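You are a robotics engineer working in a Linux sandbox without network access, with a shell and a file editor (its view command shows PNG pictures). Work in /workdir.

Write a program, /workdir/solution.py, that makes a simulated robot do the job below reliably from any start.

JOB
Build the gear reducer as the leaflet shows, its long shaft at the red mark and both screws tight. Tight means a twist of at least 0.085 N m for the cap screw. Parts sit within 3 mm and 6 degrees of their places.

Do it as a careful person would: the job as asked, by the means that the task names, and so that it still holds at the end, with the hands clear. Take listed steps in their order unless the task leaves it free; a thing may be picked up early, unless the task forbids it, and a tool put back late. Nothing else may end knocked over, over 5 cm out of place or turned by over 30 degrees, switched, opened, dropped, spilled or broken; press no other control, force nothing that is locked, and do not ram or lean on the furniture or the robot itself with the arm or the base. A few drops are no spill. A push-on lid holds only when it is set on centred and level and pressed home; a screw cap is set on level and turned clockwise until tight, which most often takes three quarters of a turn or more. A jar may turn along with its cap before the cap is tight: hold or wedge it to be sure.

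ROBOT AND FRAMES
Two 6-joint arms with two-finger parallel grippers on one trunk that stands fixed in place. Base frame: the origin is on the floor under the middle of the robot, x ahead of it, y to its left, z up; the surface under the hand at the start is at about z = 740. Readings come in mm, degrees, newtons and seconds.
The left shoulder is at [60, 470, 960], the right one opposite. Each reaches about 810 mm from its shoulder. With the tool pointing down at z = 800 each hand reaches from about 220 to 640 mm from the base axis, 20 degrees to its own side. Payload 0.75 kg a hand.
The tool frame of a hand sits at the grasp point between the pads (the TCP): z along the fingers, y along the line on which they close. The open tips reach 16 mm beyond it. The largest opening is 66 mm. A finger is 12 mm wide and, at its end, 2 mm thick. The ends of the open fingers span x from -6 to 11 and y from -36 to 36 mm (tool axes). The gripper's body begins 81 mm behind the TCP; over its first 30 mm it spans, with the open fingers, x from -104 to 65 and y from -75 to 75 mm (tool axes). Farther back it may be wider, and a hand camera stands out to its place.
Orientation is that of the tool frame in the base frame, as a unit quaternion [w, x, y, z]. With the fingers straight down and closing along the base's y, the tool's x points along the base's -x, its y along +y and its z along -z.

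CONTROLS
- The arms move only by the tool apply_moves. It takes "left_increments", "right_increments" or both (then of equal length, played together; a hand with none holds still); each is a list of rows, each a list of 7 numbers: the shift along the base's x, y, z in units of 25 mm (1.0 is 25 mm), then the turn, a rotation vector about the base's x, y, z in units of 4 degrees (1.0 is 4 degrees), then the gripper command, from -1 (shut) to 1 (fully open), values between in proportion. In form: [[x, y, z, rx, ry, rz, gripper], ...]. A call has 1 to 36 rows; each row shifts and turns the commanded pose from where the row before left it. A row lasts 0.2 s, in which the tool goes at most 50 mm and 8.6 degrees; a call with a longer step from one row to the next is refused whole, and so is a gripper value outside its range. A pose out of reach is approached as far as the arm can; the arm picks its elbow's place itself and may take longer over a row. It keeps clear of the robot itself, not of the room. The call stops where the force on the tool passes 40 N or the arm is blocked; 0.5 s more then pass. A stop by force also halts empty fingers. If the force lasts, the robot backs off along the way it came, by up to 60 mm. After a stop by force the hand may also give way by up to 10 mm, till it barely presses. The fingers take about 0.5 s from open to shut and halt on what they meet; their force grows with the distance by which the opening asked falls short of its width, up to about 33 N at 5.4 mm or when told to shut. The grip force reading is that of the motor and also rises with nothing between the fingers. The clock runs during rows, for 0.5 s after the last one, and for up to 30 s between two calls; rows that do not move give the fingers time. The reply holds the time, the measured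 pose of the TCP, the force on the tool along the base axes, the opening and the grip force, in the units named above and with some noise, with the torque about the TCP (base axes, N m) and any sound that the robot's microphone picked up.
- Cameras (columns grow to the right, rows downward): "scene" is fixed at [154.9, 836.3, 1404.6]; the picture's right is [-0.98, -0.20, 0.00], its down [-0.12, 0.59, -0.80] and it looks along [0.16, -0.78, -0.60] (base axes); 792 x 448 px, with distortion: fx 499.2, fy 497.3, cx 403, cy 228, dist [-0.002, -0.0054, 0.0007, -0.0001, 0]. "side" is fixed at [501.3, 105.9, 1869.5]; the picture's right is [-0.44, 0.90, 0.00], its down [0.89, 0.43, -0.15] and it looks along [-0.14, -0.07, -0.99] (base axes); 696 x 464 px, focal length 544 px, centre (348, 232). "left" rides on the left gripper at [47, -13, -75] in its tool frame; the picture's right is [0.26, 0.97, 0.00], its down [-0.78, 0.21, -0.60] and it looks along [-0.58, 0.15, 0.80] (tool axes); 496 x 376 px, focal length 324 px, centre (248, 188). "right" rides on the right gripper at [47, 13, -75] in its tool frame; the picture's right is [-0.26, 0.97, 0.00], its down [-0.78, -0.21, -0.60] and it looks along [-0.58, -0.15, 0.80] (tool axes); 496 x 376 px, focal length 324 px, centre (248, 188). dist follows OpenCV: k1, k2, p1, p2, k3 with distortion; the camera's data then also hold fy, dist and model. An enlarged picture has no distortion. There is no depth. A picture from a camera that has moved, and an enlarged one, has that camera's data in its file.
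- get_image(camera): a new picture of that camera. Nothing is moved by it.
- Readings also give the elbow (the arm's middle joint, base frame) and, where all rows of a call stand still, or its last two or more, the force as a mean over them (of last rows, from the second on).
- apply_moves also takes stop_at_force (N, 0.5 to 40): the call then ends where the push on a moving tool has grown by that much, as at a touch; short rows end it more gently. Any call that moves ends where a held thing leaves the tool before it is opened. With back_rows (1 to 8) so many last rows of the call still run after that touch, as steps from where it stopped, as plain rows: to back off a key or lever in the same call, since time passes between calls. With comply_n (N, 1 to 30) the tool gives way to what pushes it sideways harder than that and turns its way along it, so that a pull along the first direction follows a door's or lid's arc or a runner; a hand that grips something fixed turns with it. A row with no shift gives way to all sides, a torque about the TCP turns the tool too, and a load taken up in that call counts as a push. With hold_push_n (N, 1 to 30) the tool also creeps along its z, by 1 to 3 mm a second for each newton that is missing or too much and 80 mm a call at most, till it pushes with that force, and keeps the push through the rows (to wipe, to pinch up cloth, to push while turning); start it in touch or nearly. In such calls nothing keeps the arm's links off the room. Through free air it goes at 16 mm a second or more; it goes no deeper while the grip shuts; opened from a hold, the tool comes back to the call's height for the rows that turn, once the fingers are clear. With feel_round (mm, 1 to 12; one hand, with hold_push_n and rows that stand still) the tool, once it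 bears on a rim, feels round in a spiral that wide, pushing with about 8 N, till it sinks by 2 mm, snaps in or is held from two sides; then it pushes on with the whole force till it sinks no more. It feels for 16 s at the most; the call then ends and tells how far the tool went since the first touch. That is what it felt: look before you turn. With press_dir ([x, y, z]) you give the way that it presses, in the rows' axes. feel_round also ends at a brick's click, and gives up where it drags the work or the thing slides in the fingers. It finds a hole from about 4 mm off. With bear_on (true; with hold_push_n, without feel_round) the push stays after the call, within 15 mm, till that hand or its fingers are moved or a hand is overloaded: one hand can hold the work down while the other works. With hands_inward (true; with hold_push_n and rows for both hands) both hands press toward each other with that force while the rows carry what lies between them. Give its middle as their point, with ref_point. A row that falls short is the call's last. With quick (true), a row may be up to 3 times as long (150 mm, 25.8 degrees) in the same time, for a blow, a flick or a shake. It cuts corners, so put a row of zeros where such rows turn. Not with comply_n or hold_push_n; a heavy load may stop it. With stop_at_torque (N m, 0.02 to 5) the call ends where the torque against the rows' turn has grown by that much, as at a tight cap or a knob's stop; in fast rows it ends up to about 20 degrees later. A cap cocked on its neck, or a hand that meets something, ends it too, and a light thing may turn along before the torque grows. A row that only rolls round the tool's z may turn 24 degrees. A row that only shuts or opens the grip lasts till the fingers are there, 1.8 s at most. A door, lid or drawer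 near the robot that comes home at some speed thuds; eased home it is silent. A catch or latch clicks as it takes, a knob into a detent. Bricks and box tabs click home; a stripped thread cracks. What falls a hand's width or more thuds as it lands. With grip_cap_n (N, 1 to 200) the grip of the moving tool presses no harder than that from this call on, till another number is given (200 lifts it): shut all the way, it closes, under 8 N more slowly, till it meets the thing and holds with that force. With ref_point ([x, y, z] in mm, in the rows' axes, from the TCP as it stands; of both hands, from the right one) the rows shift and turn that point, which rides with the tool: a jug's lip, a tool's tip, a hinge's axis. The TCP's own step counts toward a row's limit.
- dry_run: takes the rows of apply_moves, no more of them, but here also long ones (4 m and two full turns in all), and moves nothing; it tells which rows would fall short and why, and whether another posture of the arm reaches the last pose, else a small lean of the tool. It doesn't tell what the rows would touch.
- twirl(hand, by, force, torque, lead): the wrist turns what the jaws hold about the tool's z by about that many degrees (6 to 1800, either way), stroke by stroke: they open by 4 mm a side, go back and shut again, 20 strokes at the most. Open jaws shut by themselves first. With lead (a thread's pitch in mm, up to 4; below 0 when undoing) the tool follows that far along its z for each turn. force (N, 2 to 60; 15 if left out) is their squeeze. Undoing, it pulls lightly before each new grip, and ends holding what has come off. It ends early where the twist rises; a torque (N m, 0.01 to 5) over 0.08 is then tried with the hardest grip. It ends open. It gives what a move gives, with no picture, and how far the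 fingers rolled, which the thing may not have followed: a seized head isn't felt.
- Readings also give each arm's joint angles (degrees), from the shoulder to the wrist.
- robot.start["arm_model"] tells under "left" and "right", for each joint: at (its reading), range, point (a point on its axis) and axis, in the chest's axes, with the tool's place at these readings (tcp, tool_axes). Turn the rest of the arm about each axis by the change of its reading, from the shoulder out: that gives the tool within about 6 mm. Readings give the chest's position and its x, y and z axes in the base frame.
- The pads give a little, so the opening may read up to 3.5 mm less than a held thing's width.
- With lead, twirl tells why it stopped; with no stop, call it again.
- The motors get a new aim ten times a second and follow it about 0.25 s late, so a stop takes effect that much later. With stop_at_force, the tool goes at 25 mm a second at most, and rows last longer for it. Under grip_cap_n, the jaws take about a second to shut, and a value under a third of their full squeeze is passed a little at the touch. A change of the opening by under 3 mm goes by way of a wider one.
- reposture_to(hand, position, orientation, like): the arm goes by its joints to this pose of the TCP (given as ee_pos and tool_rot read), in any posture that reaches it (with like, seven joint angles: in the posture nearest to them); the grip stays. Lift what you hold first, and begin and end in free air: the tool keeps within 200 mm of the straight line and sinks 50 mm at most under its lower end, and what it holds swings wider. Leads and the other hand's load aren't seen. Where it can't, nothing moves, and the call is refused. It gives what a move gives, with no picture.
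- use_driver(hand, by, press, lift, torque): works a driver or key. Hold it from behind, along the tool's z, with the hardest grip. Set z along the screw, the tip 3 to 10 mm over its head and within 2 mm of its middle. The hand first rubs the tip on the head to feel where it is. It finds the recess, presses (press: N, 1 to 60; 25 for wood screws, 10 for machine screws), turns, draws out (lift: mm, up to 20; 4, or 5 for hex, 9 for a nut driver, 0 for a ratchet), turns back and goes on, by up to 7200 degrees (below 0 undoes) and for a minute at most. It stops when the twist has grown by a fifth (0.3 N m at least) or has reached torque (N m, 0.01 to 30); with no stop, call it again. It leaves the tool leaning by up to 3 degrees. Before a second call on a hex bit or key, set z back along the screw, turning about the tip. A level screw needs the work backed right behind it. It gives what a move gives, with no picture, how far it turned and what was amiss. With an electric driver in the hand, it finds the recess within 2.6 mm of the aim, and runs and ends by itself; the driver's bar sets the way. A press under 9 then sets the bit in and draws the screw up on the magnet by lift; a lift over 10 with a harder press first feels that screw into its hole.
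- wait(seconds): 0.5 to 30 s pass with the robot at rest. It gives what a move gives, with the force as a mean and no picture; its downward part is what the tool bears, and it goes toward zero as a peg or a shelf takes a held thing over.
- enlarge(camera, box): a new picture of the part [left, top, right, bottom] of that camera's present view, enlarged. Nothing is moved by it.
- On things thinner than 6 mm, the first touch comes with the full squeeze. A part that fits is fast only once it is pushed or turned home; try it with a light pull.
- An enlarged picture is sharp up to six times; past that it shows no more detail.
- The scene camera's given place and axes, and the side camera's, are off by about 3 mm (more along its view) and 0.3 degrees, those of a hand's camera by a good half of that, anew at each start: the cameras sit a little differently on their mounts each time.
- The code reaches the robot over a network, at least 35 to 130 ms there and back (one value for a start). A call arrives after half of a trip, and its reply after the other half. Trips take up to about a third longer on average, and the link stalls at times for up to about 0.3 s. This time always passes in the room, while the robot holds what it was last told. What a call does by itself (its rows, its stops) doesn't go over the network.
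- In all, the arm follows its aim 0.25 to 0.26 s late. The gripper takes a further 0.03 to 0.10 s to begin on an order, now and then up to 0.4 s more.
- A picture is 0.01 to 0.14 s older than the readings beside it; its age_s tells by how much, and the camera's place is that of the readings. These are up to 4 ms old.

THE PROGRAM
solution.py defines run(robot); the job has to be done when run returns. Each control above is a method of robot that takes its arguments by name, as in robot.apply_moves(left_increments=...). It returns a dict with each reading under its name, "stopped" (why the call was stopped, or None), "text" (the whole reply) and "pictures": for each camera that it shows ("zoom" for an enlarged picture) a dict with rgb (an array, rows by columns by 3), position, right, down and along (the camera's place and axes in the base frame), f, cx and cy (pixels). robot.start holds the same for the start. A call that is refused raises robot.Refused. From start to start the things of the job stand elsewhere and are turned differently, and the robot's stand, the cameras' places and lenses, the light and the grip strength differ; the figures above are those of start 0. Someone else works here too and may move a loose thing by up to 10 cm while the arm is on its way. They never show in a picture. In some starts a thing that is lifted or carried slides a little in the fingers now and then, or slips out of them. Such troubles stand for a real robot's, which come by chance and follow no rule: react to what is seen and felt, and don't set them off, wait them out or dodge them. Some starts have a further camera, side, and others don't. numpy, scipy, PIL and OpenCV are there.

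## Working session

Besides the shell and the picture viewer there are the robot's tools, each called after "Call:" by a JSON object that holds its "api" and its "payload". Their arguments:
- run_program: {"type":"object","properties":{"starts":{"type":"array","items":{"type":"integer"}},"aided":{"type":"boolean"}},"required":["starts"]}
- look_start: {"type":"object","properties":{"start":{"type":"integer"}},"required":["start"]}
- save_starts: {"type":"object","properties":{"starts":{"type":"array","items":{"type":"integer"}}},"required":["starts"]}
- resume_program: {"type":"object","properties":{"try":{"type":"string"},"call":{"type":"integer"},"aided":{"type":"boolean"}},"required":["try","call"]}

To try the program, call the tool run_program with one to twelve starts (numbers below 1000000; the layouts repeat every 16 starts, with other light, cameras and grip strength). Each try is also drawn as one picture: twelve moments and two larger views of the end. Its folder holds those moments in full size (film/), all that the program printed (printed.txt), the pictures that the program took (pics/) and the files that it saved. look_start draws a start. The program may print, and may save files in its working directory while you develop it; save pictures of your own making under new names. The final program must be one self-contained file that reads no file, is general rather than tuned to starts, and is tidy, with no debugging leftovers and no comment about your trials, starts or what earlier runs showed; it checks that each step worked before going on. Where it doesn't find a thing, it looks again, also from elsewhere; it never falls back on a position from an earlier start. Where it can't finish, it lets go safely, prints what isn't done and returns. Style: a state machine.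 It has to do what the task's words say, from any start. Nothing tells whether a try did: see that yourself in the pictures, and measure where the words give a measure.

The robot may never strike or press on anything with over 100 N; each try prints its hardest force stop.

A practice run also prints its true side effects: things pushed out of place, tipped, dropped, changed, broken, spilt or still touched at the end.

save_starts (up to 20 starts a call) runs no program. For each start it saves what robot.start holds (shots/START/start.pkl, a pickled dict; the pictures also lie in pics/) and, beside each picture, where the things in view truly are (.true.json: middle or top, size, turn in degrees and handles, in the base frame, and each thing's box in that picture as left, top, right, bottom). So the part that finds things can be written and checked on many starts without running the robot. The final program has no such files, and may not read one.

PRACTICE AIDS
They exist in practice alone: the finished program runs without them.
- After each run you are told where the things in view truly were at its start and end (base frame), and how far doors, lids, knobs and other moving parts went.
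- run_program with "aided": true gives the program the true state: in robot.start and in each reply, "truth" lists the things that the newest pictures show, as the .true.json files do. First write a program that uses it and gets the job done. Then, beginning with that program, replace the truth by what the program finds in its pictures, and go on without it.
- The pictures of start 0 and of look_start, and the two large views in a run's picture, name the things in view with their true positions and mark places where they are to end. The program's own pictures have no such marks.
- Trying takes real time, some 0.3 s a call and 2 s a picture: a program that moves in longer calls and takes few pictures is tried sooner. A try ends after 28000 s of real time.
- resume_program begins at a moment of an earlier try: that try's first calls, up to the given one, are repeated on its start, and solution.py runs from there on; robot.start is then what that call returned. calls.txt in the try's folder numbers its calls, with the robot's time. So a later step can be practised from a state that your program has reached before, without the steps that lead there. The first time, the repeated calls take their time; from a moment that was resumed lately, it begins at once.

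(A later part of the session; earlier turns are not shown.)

```bash
cd /workdir; cat src/55_finding.py
```

```text
# ---------------------------------------------------------------- finding things

STANDING = (1, 1, 90, 20, 20, 4)
LYING = (8, 8, 8, 10, 10, 10)
NOTICED = (BEARING, BLUE_HOUSING, GREEN_HOUSING, SMALL_GEAR, LARGE_GEAR, WHEEL)  # even where they aren't looked for


def is_upright(T):
    return tilt_of(T) < 45


def middle_of(thing):
    return carry(thing.pose, [[0, 0, thing.shape.height / 2]])[0]


def either_way(thing):
    """Its pose and, if it is lying, that pose rolled a little and with the ends swapped."""
    if is_upright(thing.pose):
        return thing.pose
    return about(middle_of(thing), spin(np.array([0, 0, 180, 180]))) @ thing.pose @ spin(np.array([0, 30, 0, 30]))


def oriented(view, shape, T):
    """Of the poses that look like T by the shape's own edges, the one whose bore is turned as in the picture."""
    if shape.bore:
        match = fit(view, shape.bore, T @ spin(shape.bore.turns(T)), (0.1, 0.1, 90, 1, 1, 0.1), 1, pivot=shape.height)
        turns = np.arange(-90, 90, shape.period)
        if match.quality > 0.6:
            return T @ spin(turns[np.abs(wrap(turns - yaw_of(inv(T) @ match.pose), shape.bore.period)).argmin()])
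    return T


def standing(bench, shape):
    """The poses, over the origin, in which a thing may stand on the table."""
    return upright([0, 0, bench.table], shape.turns(shape.stands)) @ shape.stands


def fallen(bench, shape):
    """The poses, over the origin, in which a flat thing may have come to rest on or against another."""
    tilt, way = grid((12, 28), np.arange(0, 360, 45))
    leaning = shift(z=shape.radius * np.sin(np.radians(tilt))) @ spin(way) @ pose(rot(1, tilt)) @ spin(-way)
    rests = np.vstack([shift(z=[0, 15, 35])] + [leaning] * (shape is not BAR))
    return shift(z=bench.table) @ (rests[:, None] @ spin(shape.turns(np.eye(4)))).reshape(-1, 4, 4)


def identify(bench, arm, view, point, options):
    """The thing that shows at the point, or None; an option is a shape, poses in which it may rest and their spread."""
    confirmed = []
    for shape, rests, spread in options:
        spots = carry(rests, shape.spots)
        guesses = pose(p=view.on_level(view.pixels([point])[0], spots[..., 2:]) - spots) @ rests[:, None]
        pivot = shape.spots[0][2] if spread is LYING else 0.0
        rough = fit(view, shape, guesses, spread, shape.span, pivot=pivot)
        if rough.quality > 0.4 and rough.share > 0.35:
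            close = bench.look(arm, surroundings(Thing(shape, rough.pose), 12))
            match = fit(close, shape, either_way(Thing(shape, rough.pose)), spread, 6, pivot=pivot)
            match = fit(close, shape, match.pose, spread, pivot=pivot)
            say("  identify", shape.name, rough.quality, rough.share, match.quality, match.share, match.pose[:3, 3], yaw_of(match.pose), tilt_of(match.pose), show(shape.name, close, (shape, match.pose, ())))  #dev
            if match.quality > (0.7 if spread is LYING or shape is BAR else 0.6) and match.share > 0.5:
                confirmed.append((match.count, Thing(shape, oriented(close, shape, match.pose))))
    return max(confirmed, key=lambda entry: entry[0])[1] if confirmed else None


def set_on_support(bench, thing, eye):
    """Moves a thing that was just seen along the line of sight, till it rests on what lies under it."""
    T = thing.pose
    if tilt_of(T) < (6 if len(bench.area) else 45):
        level = bench.support(T[:3, 3], thing)
        if thing.shape is BAR and T[2, 3] > level + 6:
            level += STICKS.height
        thing.pose = upright(eye + (T[:3, 3] - eye) * (level - eye[2]) / (T[2, 3] - eye[2]), yaw_of(T))
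    elif not is_upright(T):
        lowest = [min(carry(T, solid.corners), key=lambda corner: corner[2]) for solid in thing.shape.solids]
        gap, sight = min(point[2] - bench.support(point, thing) for point in lowest), middle_of(thing) - eye
        thing.pose = pose(p=-gap * sight / sight[2]) @ T


def register(bench, thing, wanted):
    """Enters a thing that was found: as a new one if one is missing, else as a known one that has been moved."""
    def distance(other):
        return norm(middle_of(other) - middle_of(thing))

    twin = min(bench.all_of(thing.shape), key=distance, default=None)
    if twin and distance(twin) < (15 if thing.shape in wanted else 125):
        twin.pose = thing.pose
    elif thing.shape is BASE:
        bench.reducer.pose = thing.pose
        bench.things.append(bench.reducer)
    elif thing.shape in wanted:
        bench.things.append(thing)
        if not len(bench.area):
            bench.things += [Thing(shape, thing.pose @ T) for shape, T in COMES_WITH.get(thing.shape, [])]


def notice(bench, arm, missing):
    """Takes a picture and enters what it shows and isn't known yet; missing tells which shapes are looked for."""
    view = bench.look(arm)
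    view.screens += arm.held().bodies() if arm.load else []
    show("search", view)  #dev
    seated = [Thing(thing.shape, bench.reducer.pose @ thing.pose) for thing in bench.reducer.shape.things]

    def is_new(point, things):
        reached = point[0] > 100 and min(norm(point[:2] - other.shoulder[:2]) for other in bench.arms) < 800
        known = [body for thing in things for body in thing.bodies()]
        return reached and unhidden(point[None], view.T[:3, 3], view.screens + known, 1.0)[0]

    def enter(point, options):
        thing = identify(bench, arm, view, point, options)
        if thing:
            set_on_support(bench, thing, view.T[:3, 3])
            register(bench, thing, missing())
        return thing

    for area, paint, pixel in sorted(view.patches(bench.table + 12), key=lambda patch: -patch[0]):
        point = view.on_level(pixel, bench.table)
        shapes = [shape for shape in dict.fromkeys([*missing(), *(NOTICED if bench.things else ())])
                  if shape.paint == paint and shape.patch[0] < area < shape.patch[1]]
        if shapes and is_new(point, [thing for thing in bench.things + seated
                                     if thing is not bench.reducer and paint in (thing.shape.paint, "odd")]):
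            spread = STANDING if bench.things else LOOSELY
            if not enter(point, [(shape, standing(bench, shape), spread) for shape in shapes]) and len(bench.area):
                enter(point, [(shape, fallen(bench, shape), LYING) for shape in shapes if shape in missing() and shape.lies is None])
    for stand in list(bench.things):
        for shape, T in COMES_WITH.get(stand.shape, []):
            thing = Thing(shape, stand.pose @ T)
            vacant = all(norm(other.pose[:3, 3] - thing.pose[:3, 3]) > 15 for other in bench.all_of(shape))
            if shape in missing() and vacant and view.inside(view.pixels([middle_of(thing)]), 40)[0] and sight_loose(bench, arm, thing, 0.6):
                bench.things.append(thing)
    for shape in missing():
        if shape.lies is not None:
            rods = (rod for rod in view.rods(bench.table + 10, shape.thickness, shape.height)
                    if is_new(view.on_level(view.pixels([rod[0]])[0], bench.table + 25), bench.things))
            for point, direction in islice(rods, 6):
                if shape in missing():
                    rests = upright([0, 0, bench.support(point + [0, 0, 12])], direction + np.array([-5, 0, 5, 175, 180, 185]))
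                    enter(point, [(shape, rests @ shape.lies, LYING)])


def search(bench, missing, near=None, looks=24):
    """Looks over the table from one place after another, first near the point, till nothing is missing."""
    cells = np.column_stack(grid(np.arange(190, 740, 30), np.arange(-630, 631, 30), [bench.table + 10]))
    interest = np.ones(len(cells)) if near is None else 0.003 + np.exp(-norm(cells[:, :2] - near[:2], axis=1) / 70)
    options = []
    for arm in bench.arms:
        bearing, reach, pitch, turn = grid(np.arange(-72, 13, 12), (290, 390, 480), (-20, 0), (-30, 0, 30))
        bearing = bearing * np.sign(arm.shoulder[1])
        points = np.c_[arm.shoulder[:2] + reach[:, None] * unit(bearing), np.full(len(reach), bench.table + 250)]
        tools = hand_pose(points, bearing + turn, pitch)
        for tool in tools[arm.ease(tools) > 3]:
            view = bench.view_from(arm, tool)
            seen = view.inside(view.pixels(cells), 35) & (norm(cells - view.T[:3, 3], axis=1) < 480)
            seen[seen] = unhidden(cells[seen], view.T[:3, 3], finger_bodies(tool, MAX_OPENING), 7)
            options.append((arm, tool, seen))

    def gain(option):
        other, goal, covered = option
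        return interest[covered].sum() / (1 + norm(goal[:3, 3] - other.tool()[:3, 3]) / 600 + 0.6 * (other is not arm))

    for _ in range(looks):
        if not missing():
            return
        arm, tool, seen = options.pop(int(np.argmax([gain(option) for option in options])))
        arm.grip = MAX_OPENING
        bench.make_way_for(arm)
        bench.travel(arm, tool)
        notice(bench, arm, missing)
        interest[seen] *= 0.15


def sight_loose(bench, arm, thing, quality=0.48):
    """Measures the pose of a loose thing near where it is taken to be; tells whether it is there."""
    shape, old = thing.shape, thing.pose
    view, others = bench.look(arm, surroundings(thing, 14)), bench.bodies(thing)
    turns = shape.turns(old)
    turned = about(middle_of(thing), spin(turns[(np.abs(turns) < 9.1) | (np.ptp(turns) < 60)]))
    guesses, pivot = turned[:, None] @ either_way(thing), 0.0 if is_upright(old) else shape.pinch
    match = Match(old)
    for spread in ((1, 1, 90, 20, 20, 0.7), (3, 3, 90, 20, 20, 4)) if is_upright(old) else (LYING,):
        if match.quality < 0.7:
            other = fit(view, shape, fit(view, shape, guesses, spread, 14, others, pivot).pose, spread, 0, others, pivot)
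            match = other if other.quality > match.quality + 0.1 else match
    T = match.pose
    level = min((old[2, 3], bench.support(T[:3, 3], thing)), key=lambda z: abs(z - T[2, 3]))
    if match.quality > 0.45 and abs(level - T[2, 3]) < 5 and tilt_of(T) < 6:
        eye = view.T[:3, 3]
        T = upright(eye + (T[:3, 3] - eye) * (level - eye[2]) / (T[2, 3] - eye[2]), yaw_of(T))
        match = fit(view, shape, T, (0.3, 0.3, 90, 20, 20, 1), 0, others, shape.pinch)
        T = upright([*carry(match.pose, [[0, 0, shape.pinch]])[0, :2], level], yaw_of(oriented(view, shape, match.pose)))
    say("  inspect", shape.name, match.quality, match.count, to_twist(inv(old) @ match.pose), yaw_of(T), show(shape.name, view, (shape, match.pose, others)), truth_near(bench, thing))  #dev
    if match.quality < quality or match.count < 14:
        return False
    thing.pose = T
    if not is_upright(T):
        set_on_support(bench, thing, view.T[:3, 3])
        thing.pose = thing.pose if norm(thing.pose[:3, 3] - T[:3, 3]) < 4 else T
    return True


def inspect(bench, arm, thing):
    """Measures a loose thing under the hand, if need be from elsewhere; takes it off the list if it isn't there."""
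    if not any(sight_loose(bench, arm, thing) for _ in chain([None], other_views(bench, arm, middle_of(thing), 1))):
        bench.things.remove(thing)
        raise Lost(thing.shape, thing.pose[:3, 3], "isn't where it was")


def sight_load(bench, arm):
    """Measures how the load sits in the fingers, where it may have slid or swivelled; tells whether that worked."""
    shape = arm.load
    slides = shift(z=-np.arange(0, shape.height - shape.pinch + 1, 5.0))
    view = bench.look(arm, np.vstack([surroundings(Thing(shape, arm.held().pose @ T), 6) for T in slides[[0, -1]]]))
    others, spread = bench.bodies(), (3, 3, 3, 2, 2, 2)

    def best(poses):
        rough = fit(view, shape, view.tool @ poses, spread, 3, others, shape.pinch)
        return fit(view, shape, rough.pose, spread, 0, others, shape.pinch)

    match = best(arm.in_hand)
    if match.quality < 0.7:
        swivels = about(PINCH, pose(rot(1, np.arange(-40, 41, 8.0))))
        other = best(swivels[:, None] @ arm.in_hand @ slides)
        match = other if other.quality > match.quality + 0.12 and other.count > match.count else match
    say("  held", match.quality, match.count, to_twist(inv(view.tool @ arm.in_hand @ shift(z=shape.pinch)) @ match.pose @ shift(z=shape.pinch)), arm.opening(), show("held", view, (shape, match.pose, others)))  #dev
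    if match.quality > 0.5 and match.count > 15:
        arm.in_hand = inv(view.tool) @ match.pose
        return True
    return False


def sight_base(bench, arm, point, wide=False):
    """Measures the reducer's pose in a picture of the part round the point; tells whether enough of it showed."""
    reducer, old = bench.reducer, bench.reducer.pose
    view = bench.look(arm, None if wide else point + box_points(-70, 70, -70, 70, -30, 0, 140))
    others = (Thing(arm.load, view.tool @ arm.in_hand).bodies() if arm.load else []) + bench.bodies(reducer)
    guess, spread = shift(z=bench.table - old[2, 3]) @ old, (0.3, 0.3, 1.5 if wide else 0.6, 4, 4, 1.2)
    match = fit(view, reducer.shape, guess, spread, 5, others)
    for span, turns in ((25, np.arange(-8, 9, 2)), (110, np.arange(-30, 31, 3))):
        if wide and match.quality < 0.6:
            rough = fit(view, reducer.shape, guess @ spin(turns), (0.3, 0.3, 9, 90, 90, 1), span, others)
            other = fit(view, reducer.shape, rough.pose, spread, 5, others)
            match = other if other.count > max(match.count, 60) else match
    say("  base", match.quality, match.count, to_twist(inv(old) @ match.pose), show("base", view, (reducer.shape, match.pose, others)))  #dev
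    if match.quality > 0.5 and match.count > (30 if match.quality > 0.7 else 45):
        here, turned = carry(inv(old), [point]), spin(yaw_of(match.pose))
        reducer.pose = pose(p=(carry(match.pose, here) - carry(turned, here))[0]) @ turned
        reducer.pose[2, 3] = np.clip(reducer.pose[2, 3], bench.table - 2, bench.table + 2)
        return True
    return False


def other_views(bench, arm, point, count):
    """Takes the arm to one place after another from which its camera sees the point."""
    for distance, turn in ((260, -35), (260, 35), (340, 0), (220, 0))[:count]:
        tools = bench.viewpoints(arm, point, (distance, distance + 40), (0, 15, 30), turn + np.array([-15, 0, 15]))
        if len(tools):
            bench.make_way_for(arm)
            bench.travel(arm, tools[arm.ease(tools).argmax()])
            yield


def find_reducer(bench, arm):
    """Looks for the reducer from other places, with the other hand where this one is full; gives the arm that saw it."""
    middle = bench.reducer.pose[:3, 3] + [0, 0, 40]
    for looker in sorted(bench.arms, key=lambda other: (other.load is not None, other is not arm)):
        if not looker.load:
            looker.grip = MAX_OPENING
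        if any(sight_base(bench, looker, middle, wide=True) for _ in other_views(bench, looker, middle, 4)):
            return looker
    raise Setback("the base isn't where it was")


def sight_seated(bench, arm, step, thing):
    """Measures the pose of a thing that was let go in its place; gives its turn and shift from there, or None."""
    reducer, shape = bench.reducer, thing.shape
    place = step.place @ spin(yaw_of(inv(reducer.pose @ step.place) @ thing.pose))
    expected = Thing(shape, reducer.pose @ place)
    view, others = bench.look(arm, surroundings(expected, 40)), bench.bodies()
    frame = fit(view, reducer.shape, reducer.pose, (0.3, 0.3, 1, 3, 3, 1), 3, expected.bodies() + bench.bodies(reducer))
    P = (frame.pose if frame.quality > 0.5 and frame.count > 30 else reducer.pose) @ place
    turned = P @ spin(shape.turns(P) if shape.period < 180 else np.zeros(1))

    def best(heights, spread):
        rough = fit(view, shape, turned[:, None] @ shift(z=heights), spread, 2, others, shape.pinch)
        return fit(view, shape, rough.pose, spread, 0, others, shape.pinch)

    match = seated = best([0.0], (1, 1, 5, 1.5, 1.5, 1))
    free = best(np.arange(0, step.entry + 3, 4.0), (4, 4, 5, 2, 2, 4))
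    if free.quality > seated.quality + 0.1 and free.count > seated.count:
        match = free
    miss = to_twist(inv(P) @ match.pose)
    say("  seated", frame.quality, frame.count, "|", seated.quality, seated.count, to_twist(inv(P) @ seated.pose), "|", free.quality, free.count, to_twist(inv(P) @ free.pose), show("check", view, (shape, match.pose, others), (reducer.shape, frame.pose, expected.bodies())), truth_near(bench, thing))  #dev
    if match.quality < 0.5 or match.count < 14:
        return None
    thing.pose = expected.pose @ inv(P) @ match.pose
    return miss


def check_seated(bench, arm, step, thing, felt):
    """Whether a thing that was let go sits in its place; felt tells that the hand had brought it all the way down.

    Where the first picture leaves a doubt, more are taken."""
    place = bench.reducer.pose @ step.place
    views, doubts = other_views(bench, arm, place[:3, 3] + [0, 0, thing.shape.height], 3), 0
    slop, aside = (max(step.slop, 0.6 * step.hold), 7) if felt and step.hold > 5 else (step.slop, 3.5)
    for _ in chain([None], views):
        miss = sight_seated(bench, arm, step, thing)
        if miss is None:
            continue
        square = thing.shape.fits < 180 or abs(wrap(yaw_of(inv(place) @ thing.pose), 180)) < 6
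        if square and abs(miss[5]) < slop and norm(miss[3:5]) < aside and norm(miss[:2]) < aside:
            return True
        doubts += 1
        if doubts > 1:
            break
    return False


def sight_part(bench, arm, thing, point):
    """Measures anew, near the point, a thing in the reducer, which may have turned, leant over or, being a screw, sunk."""
    reducer, shape = bench.reducer, thing.shape
    guess = Thing(shape, reducer.pose @ thing.pose)
    points = surroundings(guess, 8)
    points[:, 2] = np.maximum(points[:, 2], points[:, 2].max() - 30)
    view = bench.look(arm, point + box_points(-35, 35, -35, 35, 0, 1, 70) if shape is BAR else points)
    others = [(reducer.pose @ T, solid) for other in [Thing(BASE, np.eye(4))] + reducer.shape.things
              if other is not thing for T, solid in other.bodies()] + (arm.held().bodies() if arm.load else [])
    heights = np.array([-2.0, 0.0, 2.0]) if shape is SCREW else np.zeros(1)
    guesses = guess.pose @ spin(shape.turns(guess.pose) if shape.period < 180 else np.zeros(1))[:, None] @ shift(z=heights)
    spread = (0.1, 0.1, 1, 4, 4, 0.5) if shape is BAR else (0.5, 0.5, 5, 2, 2, 0.5 + heights[-1])
    match = fit(view, shape, guesses, spread, 7 if shape is BAR else 3, others, shape.height)
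    match = fit(view, shape, match.pose, spread, 0, others, shape.height)
    T = inv(reducer.pose) @ match.pose
    say("   part", shape.name, match.quality, match.count, carry(T, [[0, 0, shape.height]])[0], yaw_of(T), "was", thing.pose[:2, 3], yaw_of(thing.pose), show("part", view, (shape, match.pose, others)))  #dev
    quality, count = (0.7, 25) if isinstance(shape, Shaft) else (0.55, 14)
    if match.quality > quality and match.count > count:
        level = max(T[2, 3], SCREW_SEAT - 1) if shape is SCREW else thing.pose[2, 3]
        reducer.pose = reducer.pose @ shift(*reducer.shape.seat(thing, T, level))
```

```bash
cd /workdir; cat src/50_bench.py src/20_arm.py
```

```text
# ---------------------------------------------------------------- what is known of the bench, and moving over it

DOWN = np.diag([-1.0, 1.0, -1.0])
TABLE = 740.0  # about; the calibration finds it
PLATFORM = (174.0, 830.0)  # the front and the top of the robot's own stand
LOOSELY = (6, 6, 90, 60, 60, 40)  # how far a fit may turn (degrees) and shift (mm) from its guess
ERROR_SPREAD = np.array([1.5] * 3 + [2.5] * 3 + [0.2] * 3 + [1.5] * 3 + [0.5, 0.5, 0.1, 5, 5, 2])  # of Arm.errors


def pinching(point, R):
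    """The tool, turned by R, with the point between its fingers and toward the pads' lower corner."""
    pinch = PINCH - np.clip(6 * R[..., 2, :1], -3.5, 3.5) * [1, 0, 0]
    return pose(R, point - (R @ pinch[..., None])[..., 0])


def hand_pose(point, heading, pitch, lean=0.0):
    """The tool on the point, its camera looking toward heading and its fingers pitched that way."""
    return pinching(point, rot(2, heading) @ rot(0, lean) @ rot(1, -np.asarray(pitch)) @ DOWN)


def surroundings(thing, margin):
    """Points round a thing, for an enlarged picture of it."""
    corners = np.vstack([carry(T, solid.corners) for T, solid in thing.bodies()])
    return np.vstack([corners + step for step in np.c_[margin * unit([0, 90, 180, 270]), np.zeros(4)]])


class Bench:
    def __init__(self, robot):
        self.robot = robot
        self.arms = [Arm(robot, "left"), Arm(robot, "right")]
        self.table = TABLE
        self.reducer = Thing(Assembly(), np.eye(4))
        self.things = []  # all that is known to stand on the table, the reducer included
        self.area = np.zeros((0, 2))  # points that are known to lie on the table
        self.fingers = {}
        self.mishaps = []  # tool poses at which something has gone wrong

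    def bodies(self, without=None):
        return [body for thing in self.things if thing is not without for body in thing.bodies()]

    def all_of(self, shape):
        return [thing for thing in self.things if thing.shape is shape]

    def support(self, point, without=None):
        """The level of what lies under the point."""
        tops = [carry(T, solid.corners)[:, 2].max() for T, solid in self.bodies(without)
                if solid.hides(carry(inv(T), [[*point[:2], self.table]]), carry(inv(T), [[*point[:2], 2000]])[0], 0)[0]]
        return max([self.table] + [top for top in tops if top < point[2] + 12])

    # ---- looking

    def view_from(self, arm, tool, picture=None):
        """What the arm's camera shows with the tool there; without a picture, only its geometry is of use."""
        view = View(picture or self.robot.start["pictures"][arm.side], tool @ arm.lens(), finger_bodies(tool, arm.opening()))
        view.tool = tool
        return view

    def look(self, arm, points=None):
        """A picture from the arm's camera, enlarged round the points if there are any."""
        if points is None:
            picture = self.robot.get_image(camera=arm.side)["pictures"][arm.side]
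        else:
            whole = self.view_from(arm, arm.tool())
            pixels = np.clip(whole.pixels(points), 0, whole.size)
            half = whole.size * np.clip(((pixels.max(0) - pixels.min(0)) / whole.size).max(), 1 / 6, 1) / 2
            middle = np.clip((pixels.max(0) + pixels.min(0)) / 2, half, whole.size - half)
            box = np.r_[middle - half, middle + half].round(1).tolist()
            picture = self.robot.enlarge(camera=arm.side, box=box)["pictures"]["zoom"]
        snapshot(self, arm)  #dev
        return self.view_from(arm, arm.at(arm.inverse(camera_pose(picture) @ inv(arm.mount))), picture)

    def measure_fingers(self, arm, picture):
        """Measures, in a whole picture, where the camera sits with respect to the open fingers."""
        match = fit(View(picture, arm.mount), Fingers(), np.eye(4), (0.15, 0.15, 0.15, 2, 2, 2), 4)
        if match.quality > 0.8:
            self.fingers[arm] = inv(arm.mount) @ match.pose, match.weights([0.1] * 3 + [0.15] * 3)
            arm.errors[6:12] = to_twist(inv(arm.mount) @ inv(match.pose) @ arm.mount)

    def calibrate(self, sightings):
        """Finds the joints' zeros, the cameras' seats, the table's height and the base's pose; gives what is left over.

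        A sighting is the arm's number, its joint readings, the base's pose in the camera's frame and the weights of that."""
        sides, joints, seen, weights = (np.array(column) for column in zip(*sightings))

        def places(x):
            found = np.zeros_like(seen)
            for k, arm in enumerate(self.arms):
                arm.errors, own = x[18 * k:18 * k + 18], sides == k
                found[own] = arm.at(joints[own]) @ arm.lens() @ seen[own]
            return found

        def misses(x):
            bases = weights @ to_twist(inv(upright(x[36:39], x[39])) @ places(x))[..., None]
            seats = [weight @ to_twist(arm.lens() @ fingers) for arm, (fingers, weight) in self.fingers.items()]
            return np.r_[x[:36] / np.tile(ERROR_SPREAD, 2), (x[38] - TABLE) / 2, np.ravel(seats), bases.ravel()]

        x = np.concatenate([arm.errors for arm in self.arms])
        first = places(x)[0]
        x = least_squares(misses, np.r_[x, first[:2, 3], self.table, yaw_of(first)], loss="soft_l1", f_scale=2.0, ftol=1e-4).x
        self.table, self.reducer.pose = x[38], upright(x[36:39], x[39])
        return np.sqrt(np.mean(misses(x)[37:] ** 2))

    # ---- moving

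    def clearance(self, tools, points, limit=40.0, without=None):
        """For each tool pose, how near the points (tool frame) and the palm come to the table or to a thing."""
        world = carry(tools, points).reshape(-1, 3)
        nearest = np.minimum(np.minimum(world[:, 2] - self.table, limit), (world[:, ::2] - PLATFORM).max(1))
        for thing in self.things if len(world) else []:
            corners = surroundings(thing, limit)
            around = within(world, corners.min(0), corners.max(0) + limit)
            for T, solid in thing.bodies() if len(around) and thing is not without else []:
                corners = carry(T, solid.corners)
                near = around[within(world[around], corners.min(0) - limit, corners.max(0) + limit)]
                nearest[near] = np.minimum(nearest[near], solid.depth(carry(inv(T), world[near])))
        spines = np.vstack([[0, 0, 0]] + [carry(T, solid.spine) for T, solid in self.bodies(without)])
        spines = carry(inv(tools), spines)[:, :, None]
        palm = np.maximum(PALM[:, ::2] - spines, spines - PALM[:, 1::2]).max(-1).min((1, 2)) - 6
        return np.minimum(nearest.reshape(len(tools), len(points)).min(-1), palm)

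    def moving_points(self, arm):
        points = hand_points(max(arm.opening(), arm.grip))
        if arm.load:
            points = np.vstack([points] + [carry(arm.in_hand, solid.corners * [k, 1, 1])
                                           for solid in arm.load.solids for k in np.linspace(0, 1, 8)])
        return points

    def travel(self, arm, goal):
        """Takes the tool to the goal, in an arch as high as it takes to pass over the things."""
        start, end = arm.joints(arm.tool()), arm.joints(goal)
        share = np.linspace(0, 1, 25)[:, None]
        level = arm.at(start + (end - start) * share)
        points = self.moving_points(arm)
        ends = self.clearance(level[[0, -1]], points)
        along = np.r_[0, np.cumsum(norm(np.diff(level[:, :3, 3], axis=0), axis=1))]
        wanted = np.minimum(25, np.minimum(ends[0] - 1 + along / 3, ends[1] - 1 + (along[-1] - along) / 3))
        options = []
        for top in self.table + np.arange(0, 300, 25):
            tools = level.copy()
            tools[:, 2, 3] = np.maximum(tools[:, 2, 3], top)
            path = arm.joints(tools)
            path[:, 2] = np.maximum(path[:, 2], min(start[2], end[2], 24))
            spare = (self.clearance(arm.at(path), points, 26) - wanted).min()
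            options.append((min(spare, 0), -top, path))
            if spare >= 0:
                break
        path = max(options, key=lambda option: option[:2])[2]
        rise, fall = (np.linspace(a, b, 5) for a, b in ((start, path[0]), (path[-1], end)))
        if max(o[0] for o in options) < -2: say("   tight travel", arm.side, goal[:3, 3], max(o[:2] for o in options))  #dev
        if arm.follow(np.vstack([rise[1:], path[1:], fall[1:]]), 25.0 if arm.load else 35.0):
            raise Setback("the %s hand was stopped on its way" % arm.side)

    def park(self, arm):
        """Takes the arm out to its own side, high over the table."""
        goal = hand_pose(np.r_[arm.shoulder[0] + 300, arm.shoulder[1] * 1.1, self.table + 240], 0, 0)
        if norm(arm.tool()[:3, 3] - goal[:3, 3]) > 40:
            self.travel(arm, goal)

    def make_way_for(self, arm):
        for other in self.arms:
            if other is not arm:
                self.park(other)

    def viewpoints(self, arm, point, distances, pitches, turns, leans=(0,), room=30.0):
        """The tool poses, of those asked for, from which the camera sees the point over the fingers and the hand is free."""
        distance, pitch, turn, lean = grid(distances, pitches, turns, leans)
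        tools = hand_pose(np.zeros(3), arm.bearing(point) + turn, pitch, lean)
        sight = arm.mount[:3, 3] + (arm.mount[:3, :3] @ [0, -0.25, 0.97]) * distance[:, None]
        tools[:, :3, 3] = point - (tools[:, :3, :3] @ sight[..., None])[..., 0]
        tools = tools[arm.ease(tools) > 5]
        return tools[self.clearance(tools, self.moving_points(arm), room + 1) > room]


# ---------------------------------------------------------------- the arms

MAX_OPENING = 66.0
JOINT_LEVER = np.array([9.0, 9.0, 6.0, 3.5, 3.5, 1.0])  # mm at the tool for a degree at the joint


class Arm:
    """One arm: kinematics, calibration and motion. Poses are true poses unless they are called read."""

    def __init__(self, robot, side):
        self.robot, self.side = robot, side
        start = robot.start
        model = start["arm_model"][side]
        points = np.array(model["point"]) + start["chest position"]
        tool = pose(Rotation.from_matrix(np.transpose(model["tool_axes"])).as_matrix(),
                    np.add(model["tcp"], start["chest position"]))
        self.shoulder = points[1]
        self.upper, self.fore = norm(points[3] - points[1]), norm(points[5] - points[3])
        self.hand = norm(tool[:3, 3] - points[5])
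        ahead, _, up = rot(2, -self.bearing(points[5])) @ (points[3] - points[1])
        self.bend = np.degrees(np.arctan2(ahead, up)) - model["at"][1]
        self.reply = start
        self.mount = inv(self.read()) @ camera_pose(start["pictures"][side])
        self.errors = np.zeros(18)  # of the joints' zeros, the camera's seat and the arm's own seat
        joints = self.inverse(self.read())
        self.command = self.forward(joints + self.slack(joints)[0])  # a guess at first, as the robot doesn't tell it
        self.grip = MAX_OPENING
        self.load, self.in_hand = None, None  # the shape that it holds, and its pose in the tool frame

    def forward(self, q):
        q = np.asarray(q, float)
        waist = rot(2, q[..., 0])
        fore = waist @ rot(1, q[..., 1] + q[..., 2])
        R = fore @ rot(2, q[..., 3]) @ rot(1, q[..., 4]) @ rot(2, q[..., 5])
        upper = (waist @ rot(1, q[..., 1] + self.bend))[..., 2]
        return pose(R, self.shoulder + self.upper * upper + self.fore * fore[..., 2] + self.hand * R[..., 2])

    def inverse(self, T):
        """Joint angles, elbow up; a pose that is too far gives the stretched arm."""
        wrist = T[..., :3, 3] - self.hand * T[..., :3, 2] - self.shoulder
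        reach = np.minimum(norm(wrist, axis=-1), self.upper + self.fore - 1e-6)
        waist = np.degrees(np.arctan2(wrist[..., 1], wrist[..., 0]))
        line = np.degrees(np.arctan2(norm(wrist[..., :2], axis=-1), wrist[..., 2]))
        rise, fall = (np.degrees(np.arccos(np.clip((a * a + reach ** 2 - b * b) / (2 * a * reach), -1, 1)))
                      for a, b in ((self.upper, self.fore), (self.fore, self.upper)))
        W = np.swapaxes(rot(2, waist) @ rot(1, line + fall), -1, -2) @ T[..., :3, :3]
        return np.stack([waist, line - rise - self.bend, rise + fall + self.bend,
                         np.degrees(np.arctan2(W[..., 1, 2], W[..., 0, 2])), tilt_of(W),
                         np.degrees(np.arctan2(W[..., 2, 1], -W[..., 2, 0]))], -1)

    def stand(self):
        return pose(p=self.shoulder) @ from_twist(self.errors[12:]) @ pose(p=-self.shoulder)

    def at(self, q):
        """The tool's true pose at these joint readings."""
        return self.stand() @ self.forward(q + self.errors[:6])

    def joints(self, T):
        """The joint readings at which the tool truly has this pose."""
        return self.inverse(inv(self.stand()) @ T) - self.errors[:6]

    def ease(self, T):
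        """Degrees to spare at the tightest joint; negative out of reach."""
        q = self.joints(T)
        low, high = [-120, -60, 22, -80, 12, -172], [120, 67, 150, 80, 123, 172]
        return np.minimum(q - low, high - q).min(-1)

    def bearing(self, points):
        """The direction in which points lie from the shoulder."""
        return np.degrees(np.arctan2(points[..., 1] - self.shoulder[1], points[..., 0] - self.shoulder[0]))

    def read(self):
        w, x, y, z = self.reply[self.side + "_tool_rot"]
        return pose(Rotation.from_quat([x, y, z, w]).as_matrix(), self.reply[self.side + "_ee_pos"])

    def tool(self):
        return self.at(self.inverse(self.read()))

    def lens(self):
        """The camera's pose in the tool frame."""
        return self.mount @ from_twist(self.errors[6:12])

    def opening(self):
        return self.reply[self.side + "_opening"]

    def force(self):
        return np.array(self.reply[self.side + "_wrist_force"])

    def held(self):
        """The load where it is now."""
        return Thing(self.load, self.tool() @ self.in_hand)

    def slack(self, q):
        """How far each joint's command has to lead it against gravity, and how much more against friction."""
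        upper, fore = (np.sin(np.radians(angle)) for angle in (q[..., 1] + self.bend, q[..., 1] + q[..., 2]))
        hand = (rot(2, -q[..., 0]) @ self.forward(q)[..., :3, :3])[..., 2]
        elbow = 0.42 * fore + 0.1 * hand[..., 0]
        shoulder = np.abs(0.66 * upper + elbow)
        none = np.zeros_like(elbow)
        return (np.stack([none, -1.35 * shoulder, -1.05 * elbow, none, none, none], -1),
                np.stack([none, 0.65 * shoulder, none, none, none, none], -1) + [0.12, 0.22, 0.38, 0.16, 0.2, 0.15])

    def send(self, commands, **options):
        """Plays read poses as rows; returns why the robot stopped, or None."""
        stopped = None
        for first in range(0, len(commands), 36):
            rows, before = [], self.command
            for T in commands[first:first + 36]:
                step = np.r_[(T[:3, 3] - before[:3, 3]) / 25, turn_of(T @ inv(before)) / 4]
                rows.append(step.tolist() + [2 * self.grip / MAX_OPENING - 1])
                before = T
            self.reply = self.robot.apply_moves(**{self.side + "_increments": rows}, **options)
            stopped = self.reply["stopped"]
            self.command = self.read() if stopped else before
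            if stopped:
                break
        if self.load and self.opening() < 0.6 * self.load.width - 2:
            shape, self.load = self.load, None
            raise Slip(shape, self.tool()[:3, 3], "slipped from the fingers")
        return stopped

    def follow(self, path, speed=40.0, turn=7.0, free=True, **options):
        """Moves along joint readings (rows of six), starting and ending gently, and allows for sag and friction."""
        here = self.inverse(self.read())
        path = np.vstack([here, path])
        sag, friction = self.slack(path)
        aims, heading = [self.inverse(self.command)], np.zeros(6)
        for k in range(1, len(path)):
            step = path[k] - path[k - 1]
            heading = np.where(np.abs(step) * JOINT_LEVER > 0.2, np.sign(step), heading)
            aims.append(path[k] + sag[k] + friction[k] * heading)
        fine = np.vstack([np.linspace(a, b, 12, endpoint=False) for a, b in zip(aims, aims[1:])] + [aims[-1]])
        poses = self.forward(fine)
        rows = np.maximum(norm(np.diff(poses[:, :3, 3], axis=0), axis=1) / speed,
                          norm(turn_of(poses[1:] @ inv(poses[:-1])), axis=1) / turn)
        progress = np.r_[0, np.cumsum(rows + 1e-6)]
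        count = max(int(progress[-1]), 1)
        while True:
            count += 1
            pace = np.minimum(np.minimum(np.arange(1, count + 1) * 0.35, np.arange(count, 0, -1) * 0.25), 1)
            if pace.sum() >= progress[-1]:
                break
        marks = np.cumsum(pace) / pace.sum() * progress[-1]
        stopped = self.send(self.forward(np.stack([np.interp(marks, progress, column) for column in fine.T], 1)), **options)
        there = self.inverse(self.read())
        MOVES.append((self.side, here, path, aims[-1], there, speed, self.load and self.load.name, self.force(), self.reply[self.side + "_moment"], free))  #dev
        if free and not stopped:
            lag = aims[-1] - there - sag[-1]
            expected = np.where((there - path[-2]) * heading > 0.05, friction[-1] * heading,
                                np.clip(lag, -friction[-1], friction[-1]))
            self.command = self.forward(aims[-1] + 0.6 * (expected - lag))
        return stopped

    def straight(self, T):
        """Tool poses along the straight way to the pose."""
        here = self.tool()
        count = 1 + int(max(norm(T[:3, 3] - here[:3, 3]) / 15, norm(turn_of(T @ inv(here))) / 10))
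        return np.array([between(here, T, (k + 1) / count) for k in range(count)])

    def line(self, T, speed=20.0, **options):
        return self.follow(self.joints(self.straight(T)), speed, **options)

    def lift(self, height, speed=10.0, **options):
        """Moves straight up, as far as the arm's reach allows."""
        tools = shift(z=np.linspace(0, height, 9)) @ self.tool()
        ease = self.ease(tools)
        return self.line(tools[ease > min(ease[0], 0) - 4][-1], speed, **options)

    def settle(self, T, tolerance=1.0, speed=20.0):
        """Moves to the pose and makes up for what the soft joints leave over."""
        for attempt in range(4):
            miss = to_twist(inv(T) @ self.tool())
            if norm(miss[3:]) < tolerance and norm(miss[:3]) < max(tolerance, 0.8):
                return
            if (attempt and norm(miss[3:]) > 12 - 2 * attempt) or (attempt < 3 and self.line(T, speed)):
                raise Setback("the %s hand met something on its way" % self.side)

    def touch_down(self, T):
        """Lowers the hand toward the pose, step by step, till the force and the lag tell that its load stands."""
        self.line(shift(z=8) @ T, 3)
        for height in np.arange(6, -3.2, -1.3):
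            self.line(shift(z=height) @ T, 1.5, free=False)
            lag = self.tool()[2, 3] - T[2, 3] - height
            say("    touch", height, (self.tool() - T)[:3, 3], self.force())  #dev
            if self.force()[2] + 0.8 * lag > 3.6 + 0.4 * height:
                return

    def set_grip(self, opening, **options):
        self.grip = float(np.clip(opening, 0, MAX_OPENING))
        return self.send([self.command] * 2, **options)


def camera_pose(picture):
    axes = np.transpose([picture["right"], picture["down"], picture["along"]])
    return pose(Rotation.from_matrix(axes).as_matrix(), picture["position"])
```

```bash
cd /workdir; cat dev/tg.py; python3 dev/tg.py 025 192 193 195 196 197 199 203 206 207 | cut -c1-420; cat src/15_dev.py
```

```text
import re,sys,glob
for n in sys.argv[2:]:
    f=glob.glob(f'/workdir/runs/{sys.argv[1]}_start{n}/log.txt')[0];on=False;out='';txt=''
    for l in open(f):
        w=l.replace('[',' ').replace(']',' ').split()
        if not w: continue
        if w[0]=='=====': 
            on=w[1]=='strokes'
            if on: out+=f'\n{n} {w[2][0]} p{float(w[3]):.0f} {float(w[4])-float(w[5]):.0f}deg: '
        if not on: continue
        if w[0]=='stroke':
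            s='!' if 'torque' in l else 'L' if 'left the' in l else '?' if 'None' not in l else ''
            out+=f' {float(w[1]):.1f}/{float(w[3]):.0f}/{float(w[10])*100:.0f}{s}'+(f'o{w[4]}' if float(w[4])<8 else '')
        if w[0]=='!!!!': out+=' <'+l[13:45].strip()+'>'
    print(out)

192 l p0 280deg:  6.3/280/6 5.6/280/5 4.6/280/8 3.9/280/4 3.1/280/-4 2.3/280/8 1.7/280/1 1.4/279/8 0.0/279/9 0.9/226/-7!
192 r p0 280deg:  5.0/280/3 4.6/280/1 3.5/280/1 2.8/280/5 1.9/280/0 1.3/280/-1 1.0/280/-1 0.0/279/4 0.0/61/-8! 0.0/81/-4!

193 r p35 110deg:  6.5/110/0 6.3/110/6 6.0/110/11o7.8 5.8/110/3 5.0/110/7 5.1/110/6 4.8/110/3 4.6/110/7 4.3/110/10o7.7 4.0/110/2 3.5/110/4 3.1/110/3 2.9/110/7 2.6/110/1 2.4/110/7 1.9/110/2 1.8/110/4o7.6 1.2/110/6 1.2/109/10o7.7 0.3/95/-3Lo0.2 1.4/103/-6Lo0.3 1.3/110/9 0.3/110/9 0.2/110/9
193 l p20 140deg:  7.7/140/2 7.5/140/1 7.3/140/8 7.0/140/3 6.7/140/2 6.2/140/3 5.4/140/6 5.4/140/5o7.7 5.2/140/4o7.7 4.6/140/7o7.3 4.3/140/5 3.9/140/3 3.5/140/3o7.6 3.1/140/3 2.7/140/5 1.9/140/8 1.9/139/10o7.8 1.9/140/16 2.1/37/-5! <'the left hand met something on>
193 l p20 150deg:  3.0/29/-13!o7.8

195 l p25 130deg:  6.5/130/1 5.9/130/6 5.7/130/4 5.4/130/6 5.0/130/6 4.7/130/-2 4.2/130/7o7.6 4.1/130/8o7.9 3.5/130/8 3.3/130/4 3.0/130/8 2.5/130/6 2.2/130/4 1.7/130/5 1.3/130/1 0.0/130/4 0.0/130/8 0.0/45/-4! 0.0/130/7 0.0/130/8
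195 r p0 280deg:  6.4/280/1 5.5/280/0 4.5/280/1 3.8/280/-2 2.6/280/3 2.0/280/4 1.7/280/-2o7.7 1.2/234/-2! 0.0/43/-8!o7.9

196 l p0 280deg:  7.6/280/1 6.8/280/-2 5.5/280/2 5.2/280/1 4.4/280/0 3.8/280/1 3.0/280/1 2.4/280/8 2.0/280/8 2.2/226/-6! 2.1/37/-7!
196 r p45 70deg:  7.4/70/6o7.5 7.6/70/9o7.8 7.2/70/2o7.9 6.6/70/6o7.6 6.9/70/3o7.7 6.7/70/9o7.8 6.5/70/4o7.8 6.2/70/5o7.8 6.2/70/7o7.8 5.8/70/2o7.8 5.7/70/7o7.5 5.5/70/7o7.9 5.4/70/6o7.9 5.2/70/7o7.9 5.0/70/8o7.9 4.6/70/6o7.8 4.6/70/5 4.6/70/7o7.9 4.6/70/9 4.2/70/3o7.8 4.1/70/7o7.5 4.0/70/4o7.3 3.9/70/8o7.8 3.7/70/9o7.9 3.2/70/5o7.9 3.1/70/6o7.8 3.0/70/2o7.8 2.9/70/6 2.6/70/9o7.7 2.6/70/7o7.7 2.3/70/4o7.8 2.2/70/8o7.

197 l p0 280deg:  6.8/280/1 6.2/280/0 4.9/280/-1 3.8/280/3 3.4/280/0 2.6/280/-1 2.2/280/3o7.8 2.1/279/7 1.4/40/-7! 1.4/42/-7!
197 r p35 110deg:  7.5/110/4 7.0/110/5 <"the screw's head wasn't caught">
197 r p30 110deg:  7.4/110/5 7.4/111/1 6.9/110/5 6.5/110/3 6.3/110/6o7.7 6.0/110/2 5.7/110/6o7.4 5.5/110/6 4.8/110/3 4.8/110/6 4.4/110/6 4.2/110/6 3.7/110/4 3.5/110/6 3.4/110/6o7.6 3.1/110/4 2.5/110/6o7.6 2.4/110/1 2.2/110/6 2.3/102/-2Lo0.0 2.4/110/11 2.0/110/12 2.2/110/12 1.9/110/9 2.2/110/10 2.2/110/12 2.4/110/13 2.1/110/10 2.3/25/1!o7.4 2.4/51/3Lo0.1 <'the right hand met something on>
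197 r p30 110deg:  3.5/110/9 3.5/110/8 3.4/50/-5Lo0.0 <'the right hand met something on>
197 r p30 110deg:  3.8/110/13 3.6/63/5Lo0.1 3.8/56/0Lo0.1 3.8/110/13 3.7/110/13 3.6/51/-3Lo0.0 4.0/51/-2Lo0.1

199 r p0 280deg:  5.6/280/0 4.7/280/0 3.8/280/3 3.1/280/2 1.9/280/-1 1.4/280/-3 0.8/280/5 0.0/280/5 0.0/23/-6! 0.0/23/-9!
199 r p30 110deg:  8.6/110/4 8.6/110/5 8.3/110/6 8.1/110/6 7.5/110/2 7.5/110/5 6.9/110/4 7.1/110/3 6.5/110/4 6.5/110/5 6.0/110/5 5.9/110/8 5.5/110/5 5.1/110/10 4.6/111/3 4.8/111/6o7.5 4.5/111/7 3.9/110/6 4.2/111/3 3.6/110/12 3.7/58/-1Lo0.0 3.6/62/0Lo0.0 <"the screw's head wasn't caught">
199 r p30 110deg:  3.2/110/13 3.6/110/13 3.6/63/0Lo0.2 4.1/64/1Lo0.0 3.5/64/1Lo0.1 <"the screw's head wasn't caught">
199 r p30 110deg:  3.4/110/8 3.5/110/15 3.8/65/-1Lo0.0 3.9/74/4Lo0.0 3.9/110/15 3.6/110/13 3.5/110/10o7.9 3.6/68/-2Lo0.1 4.0/77/0Lo0.0 3.5/110/11o7.6 3.5/110/8 3.4/65/0Lo0.0 3.9/63/-1Lo0.0 3.6/78/3Lo0.0 0.8/67/-5Lo0.4 4.0/110/13

203 r p0 280deg:  6.6/280/2 5.7/280/2 4.7/280/1 3.9/280/2 3.7/280/3 2.5/280/3 1.9/280/3 1.5/231/-12!o7.6 0.5/97/3Lo0.0 0.9/244/1!o0.0
203 r p0 280deg:  6.9/280/3 7.0/280/3o7.7 5.4/280/4 4.8/280/4 3.8/279/7 3.5/280/4 3.0/280/0 2.3/279/12 1.5/37/-3! 1.6/37/-5!o7.9

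206 r p0 280deg:  <"the screw's head wasn't caught">
206 r p0 280deg:  6.5/280/4 5.5/280/3 4.5/30/1Lo0.0 4.7/280/0o7.8 3.6/280/2 2.3/280/2 2.7/279/1 1.6/280/1 1.1/279/14 0.7/35/-5! 0.0/31/-5!
206 l p0 280deg:  5.8/280/-3 5.7/280/0 4.3/280/0 3.6/280/-5 3.4/280/0 2.6/280/4 1.6/280/-1 1.6/267/-8!o7.6 0.0/32/-6!

207 l p25 140deg:  7.3/140/6 7.3/140/5o7.5 6.6/140/7 6.5/140/4 6.3/140/9 5.7/140/7 5.4/140/-4 5.0/140/10 4.0/140/3 3.9/140/5 3.6/140/4 3.0/140/-2 2.8/140/6 2.3/140/2 1.8/140/8 1.8/140/12 1.3/1/-7! 1.7/0/8!
207 r p0 280deg:  5.3/280/5 4.5/280/2 3.3/280/0 2.6/280/2 2.4/280/-1 1.2/280/0 1.1/280/2 0.0/244/-13!o7.7 0.0/9/-8!
#devblock
import pickle, time, os, traceback, re
np.set_printoptions(suppress=True, precision=1, linewidth=250)
MOVES = []; SNAPS = {}; LOG = []; ROBOT = []
def say(*a):
    if not LOG: LOG.append(open("log.txt", "w"))
    text = " ".join(str(round(float(x), 2) if isinstance(x, (float, np.floating)) else x) for x in a)
    LOG[0].write(re.sub(r"\[ +", "[", re.sub(r"(?<=\S)  +", " ", text)) + "\n"); LOG[0].flush()
def show(tag, v, *items):
    n = ROBOT[0].calls + 1
    SNAPS[n].setdefault("shown", []).append((tag, [(getattr(m, "name", ""), isinstance(m, Assembly), T) for m, T, _ in items]))
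    return "[p%d]" % n
def snapshot(bench, arm):
    r = ROBOT[0]
    SNAPS[r.calls + 1] = dict(side=arm.side, errors=arm.errors.copy(), mount=arm.mount, opening=arm.opening(), load=arm.load and arm.load.name, in_hand=None if arm.in_hand is None else arm.in_hand.copy(), table=bench.table,
        base=bench.reducer.pose.copy(), things=[(t.shape.name, t.pose.copy()) for t in bench.things], seated=[(t.shape.name, t.pose.copy()) for t in bench.reducer.shape.things], truth=r.last.get("truth"))
def truth_near(bench, thing):
    T = ROBOT[0].last.get("truth") or []; T = T["things"] if isinstance(T, dict) else T
    return [(t["centre"], t["yaw"], t["tilt"]) for t in T if t["name"].split()[-1] == thing.shape.name.split()[-1] and norm(np.array(t["centre"][:2]) - thing.pose[:2, 3]) < 35]
class Counted:
    def __init__(self, robot):
        self._robot, self.start, self.Refused, self.calls, self.last, self.t, self.stops = robot, robot.start, robot.Refused, 0, robot.start, 0, ""
        ROBOT[:] = [self]
    def __getattr__(self, name):
        def call(**k):
            self.calls += 1
            self.last = r = getattr(self._robot, name)(**k)
            self.t = r.get("t", self.t)
            if name == "apply_moves":
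                extra = [l for l in r["text"].split("\n") if not re.match(r"(t|left_.*|right_.*|chest .*|truth):|.* joints allow a turn", l) and l != self.stops]
                for l in extra:
                    if l.startswith("stops so far"): self.stops = l
                if extra: say("      TEXT", self.calls, " | ".join(extra)[:260])
            return r
        return call
def dev_run(job):
    n = int(os.getcwd().split("start")[-1])
    if "dev_setup" in globals(): dev_setup(job, n)
    try: job.run()
    except Exception: say(traceback.format_exc()); print(traceback.format_exc()[-400:])
    finally: pickle.dump(dict(moves=MOVES, snaps=SNAPS), open("log.pkl", "wb"))
#enddev
```

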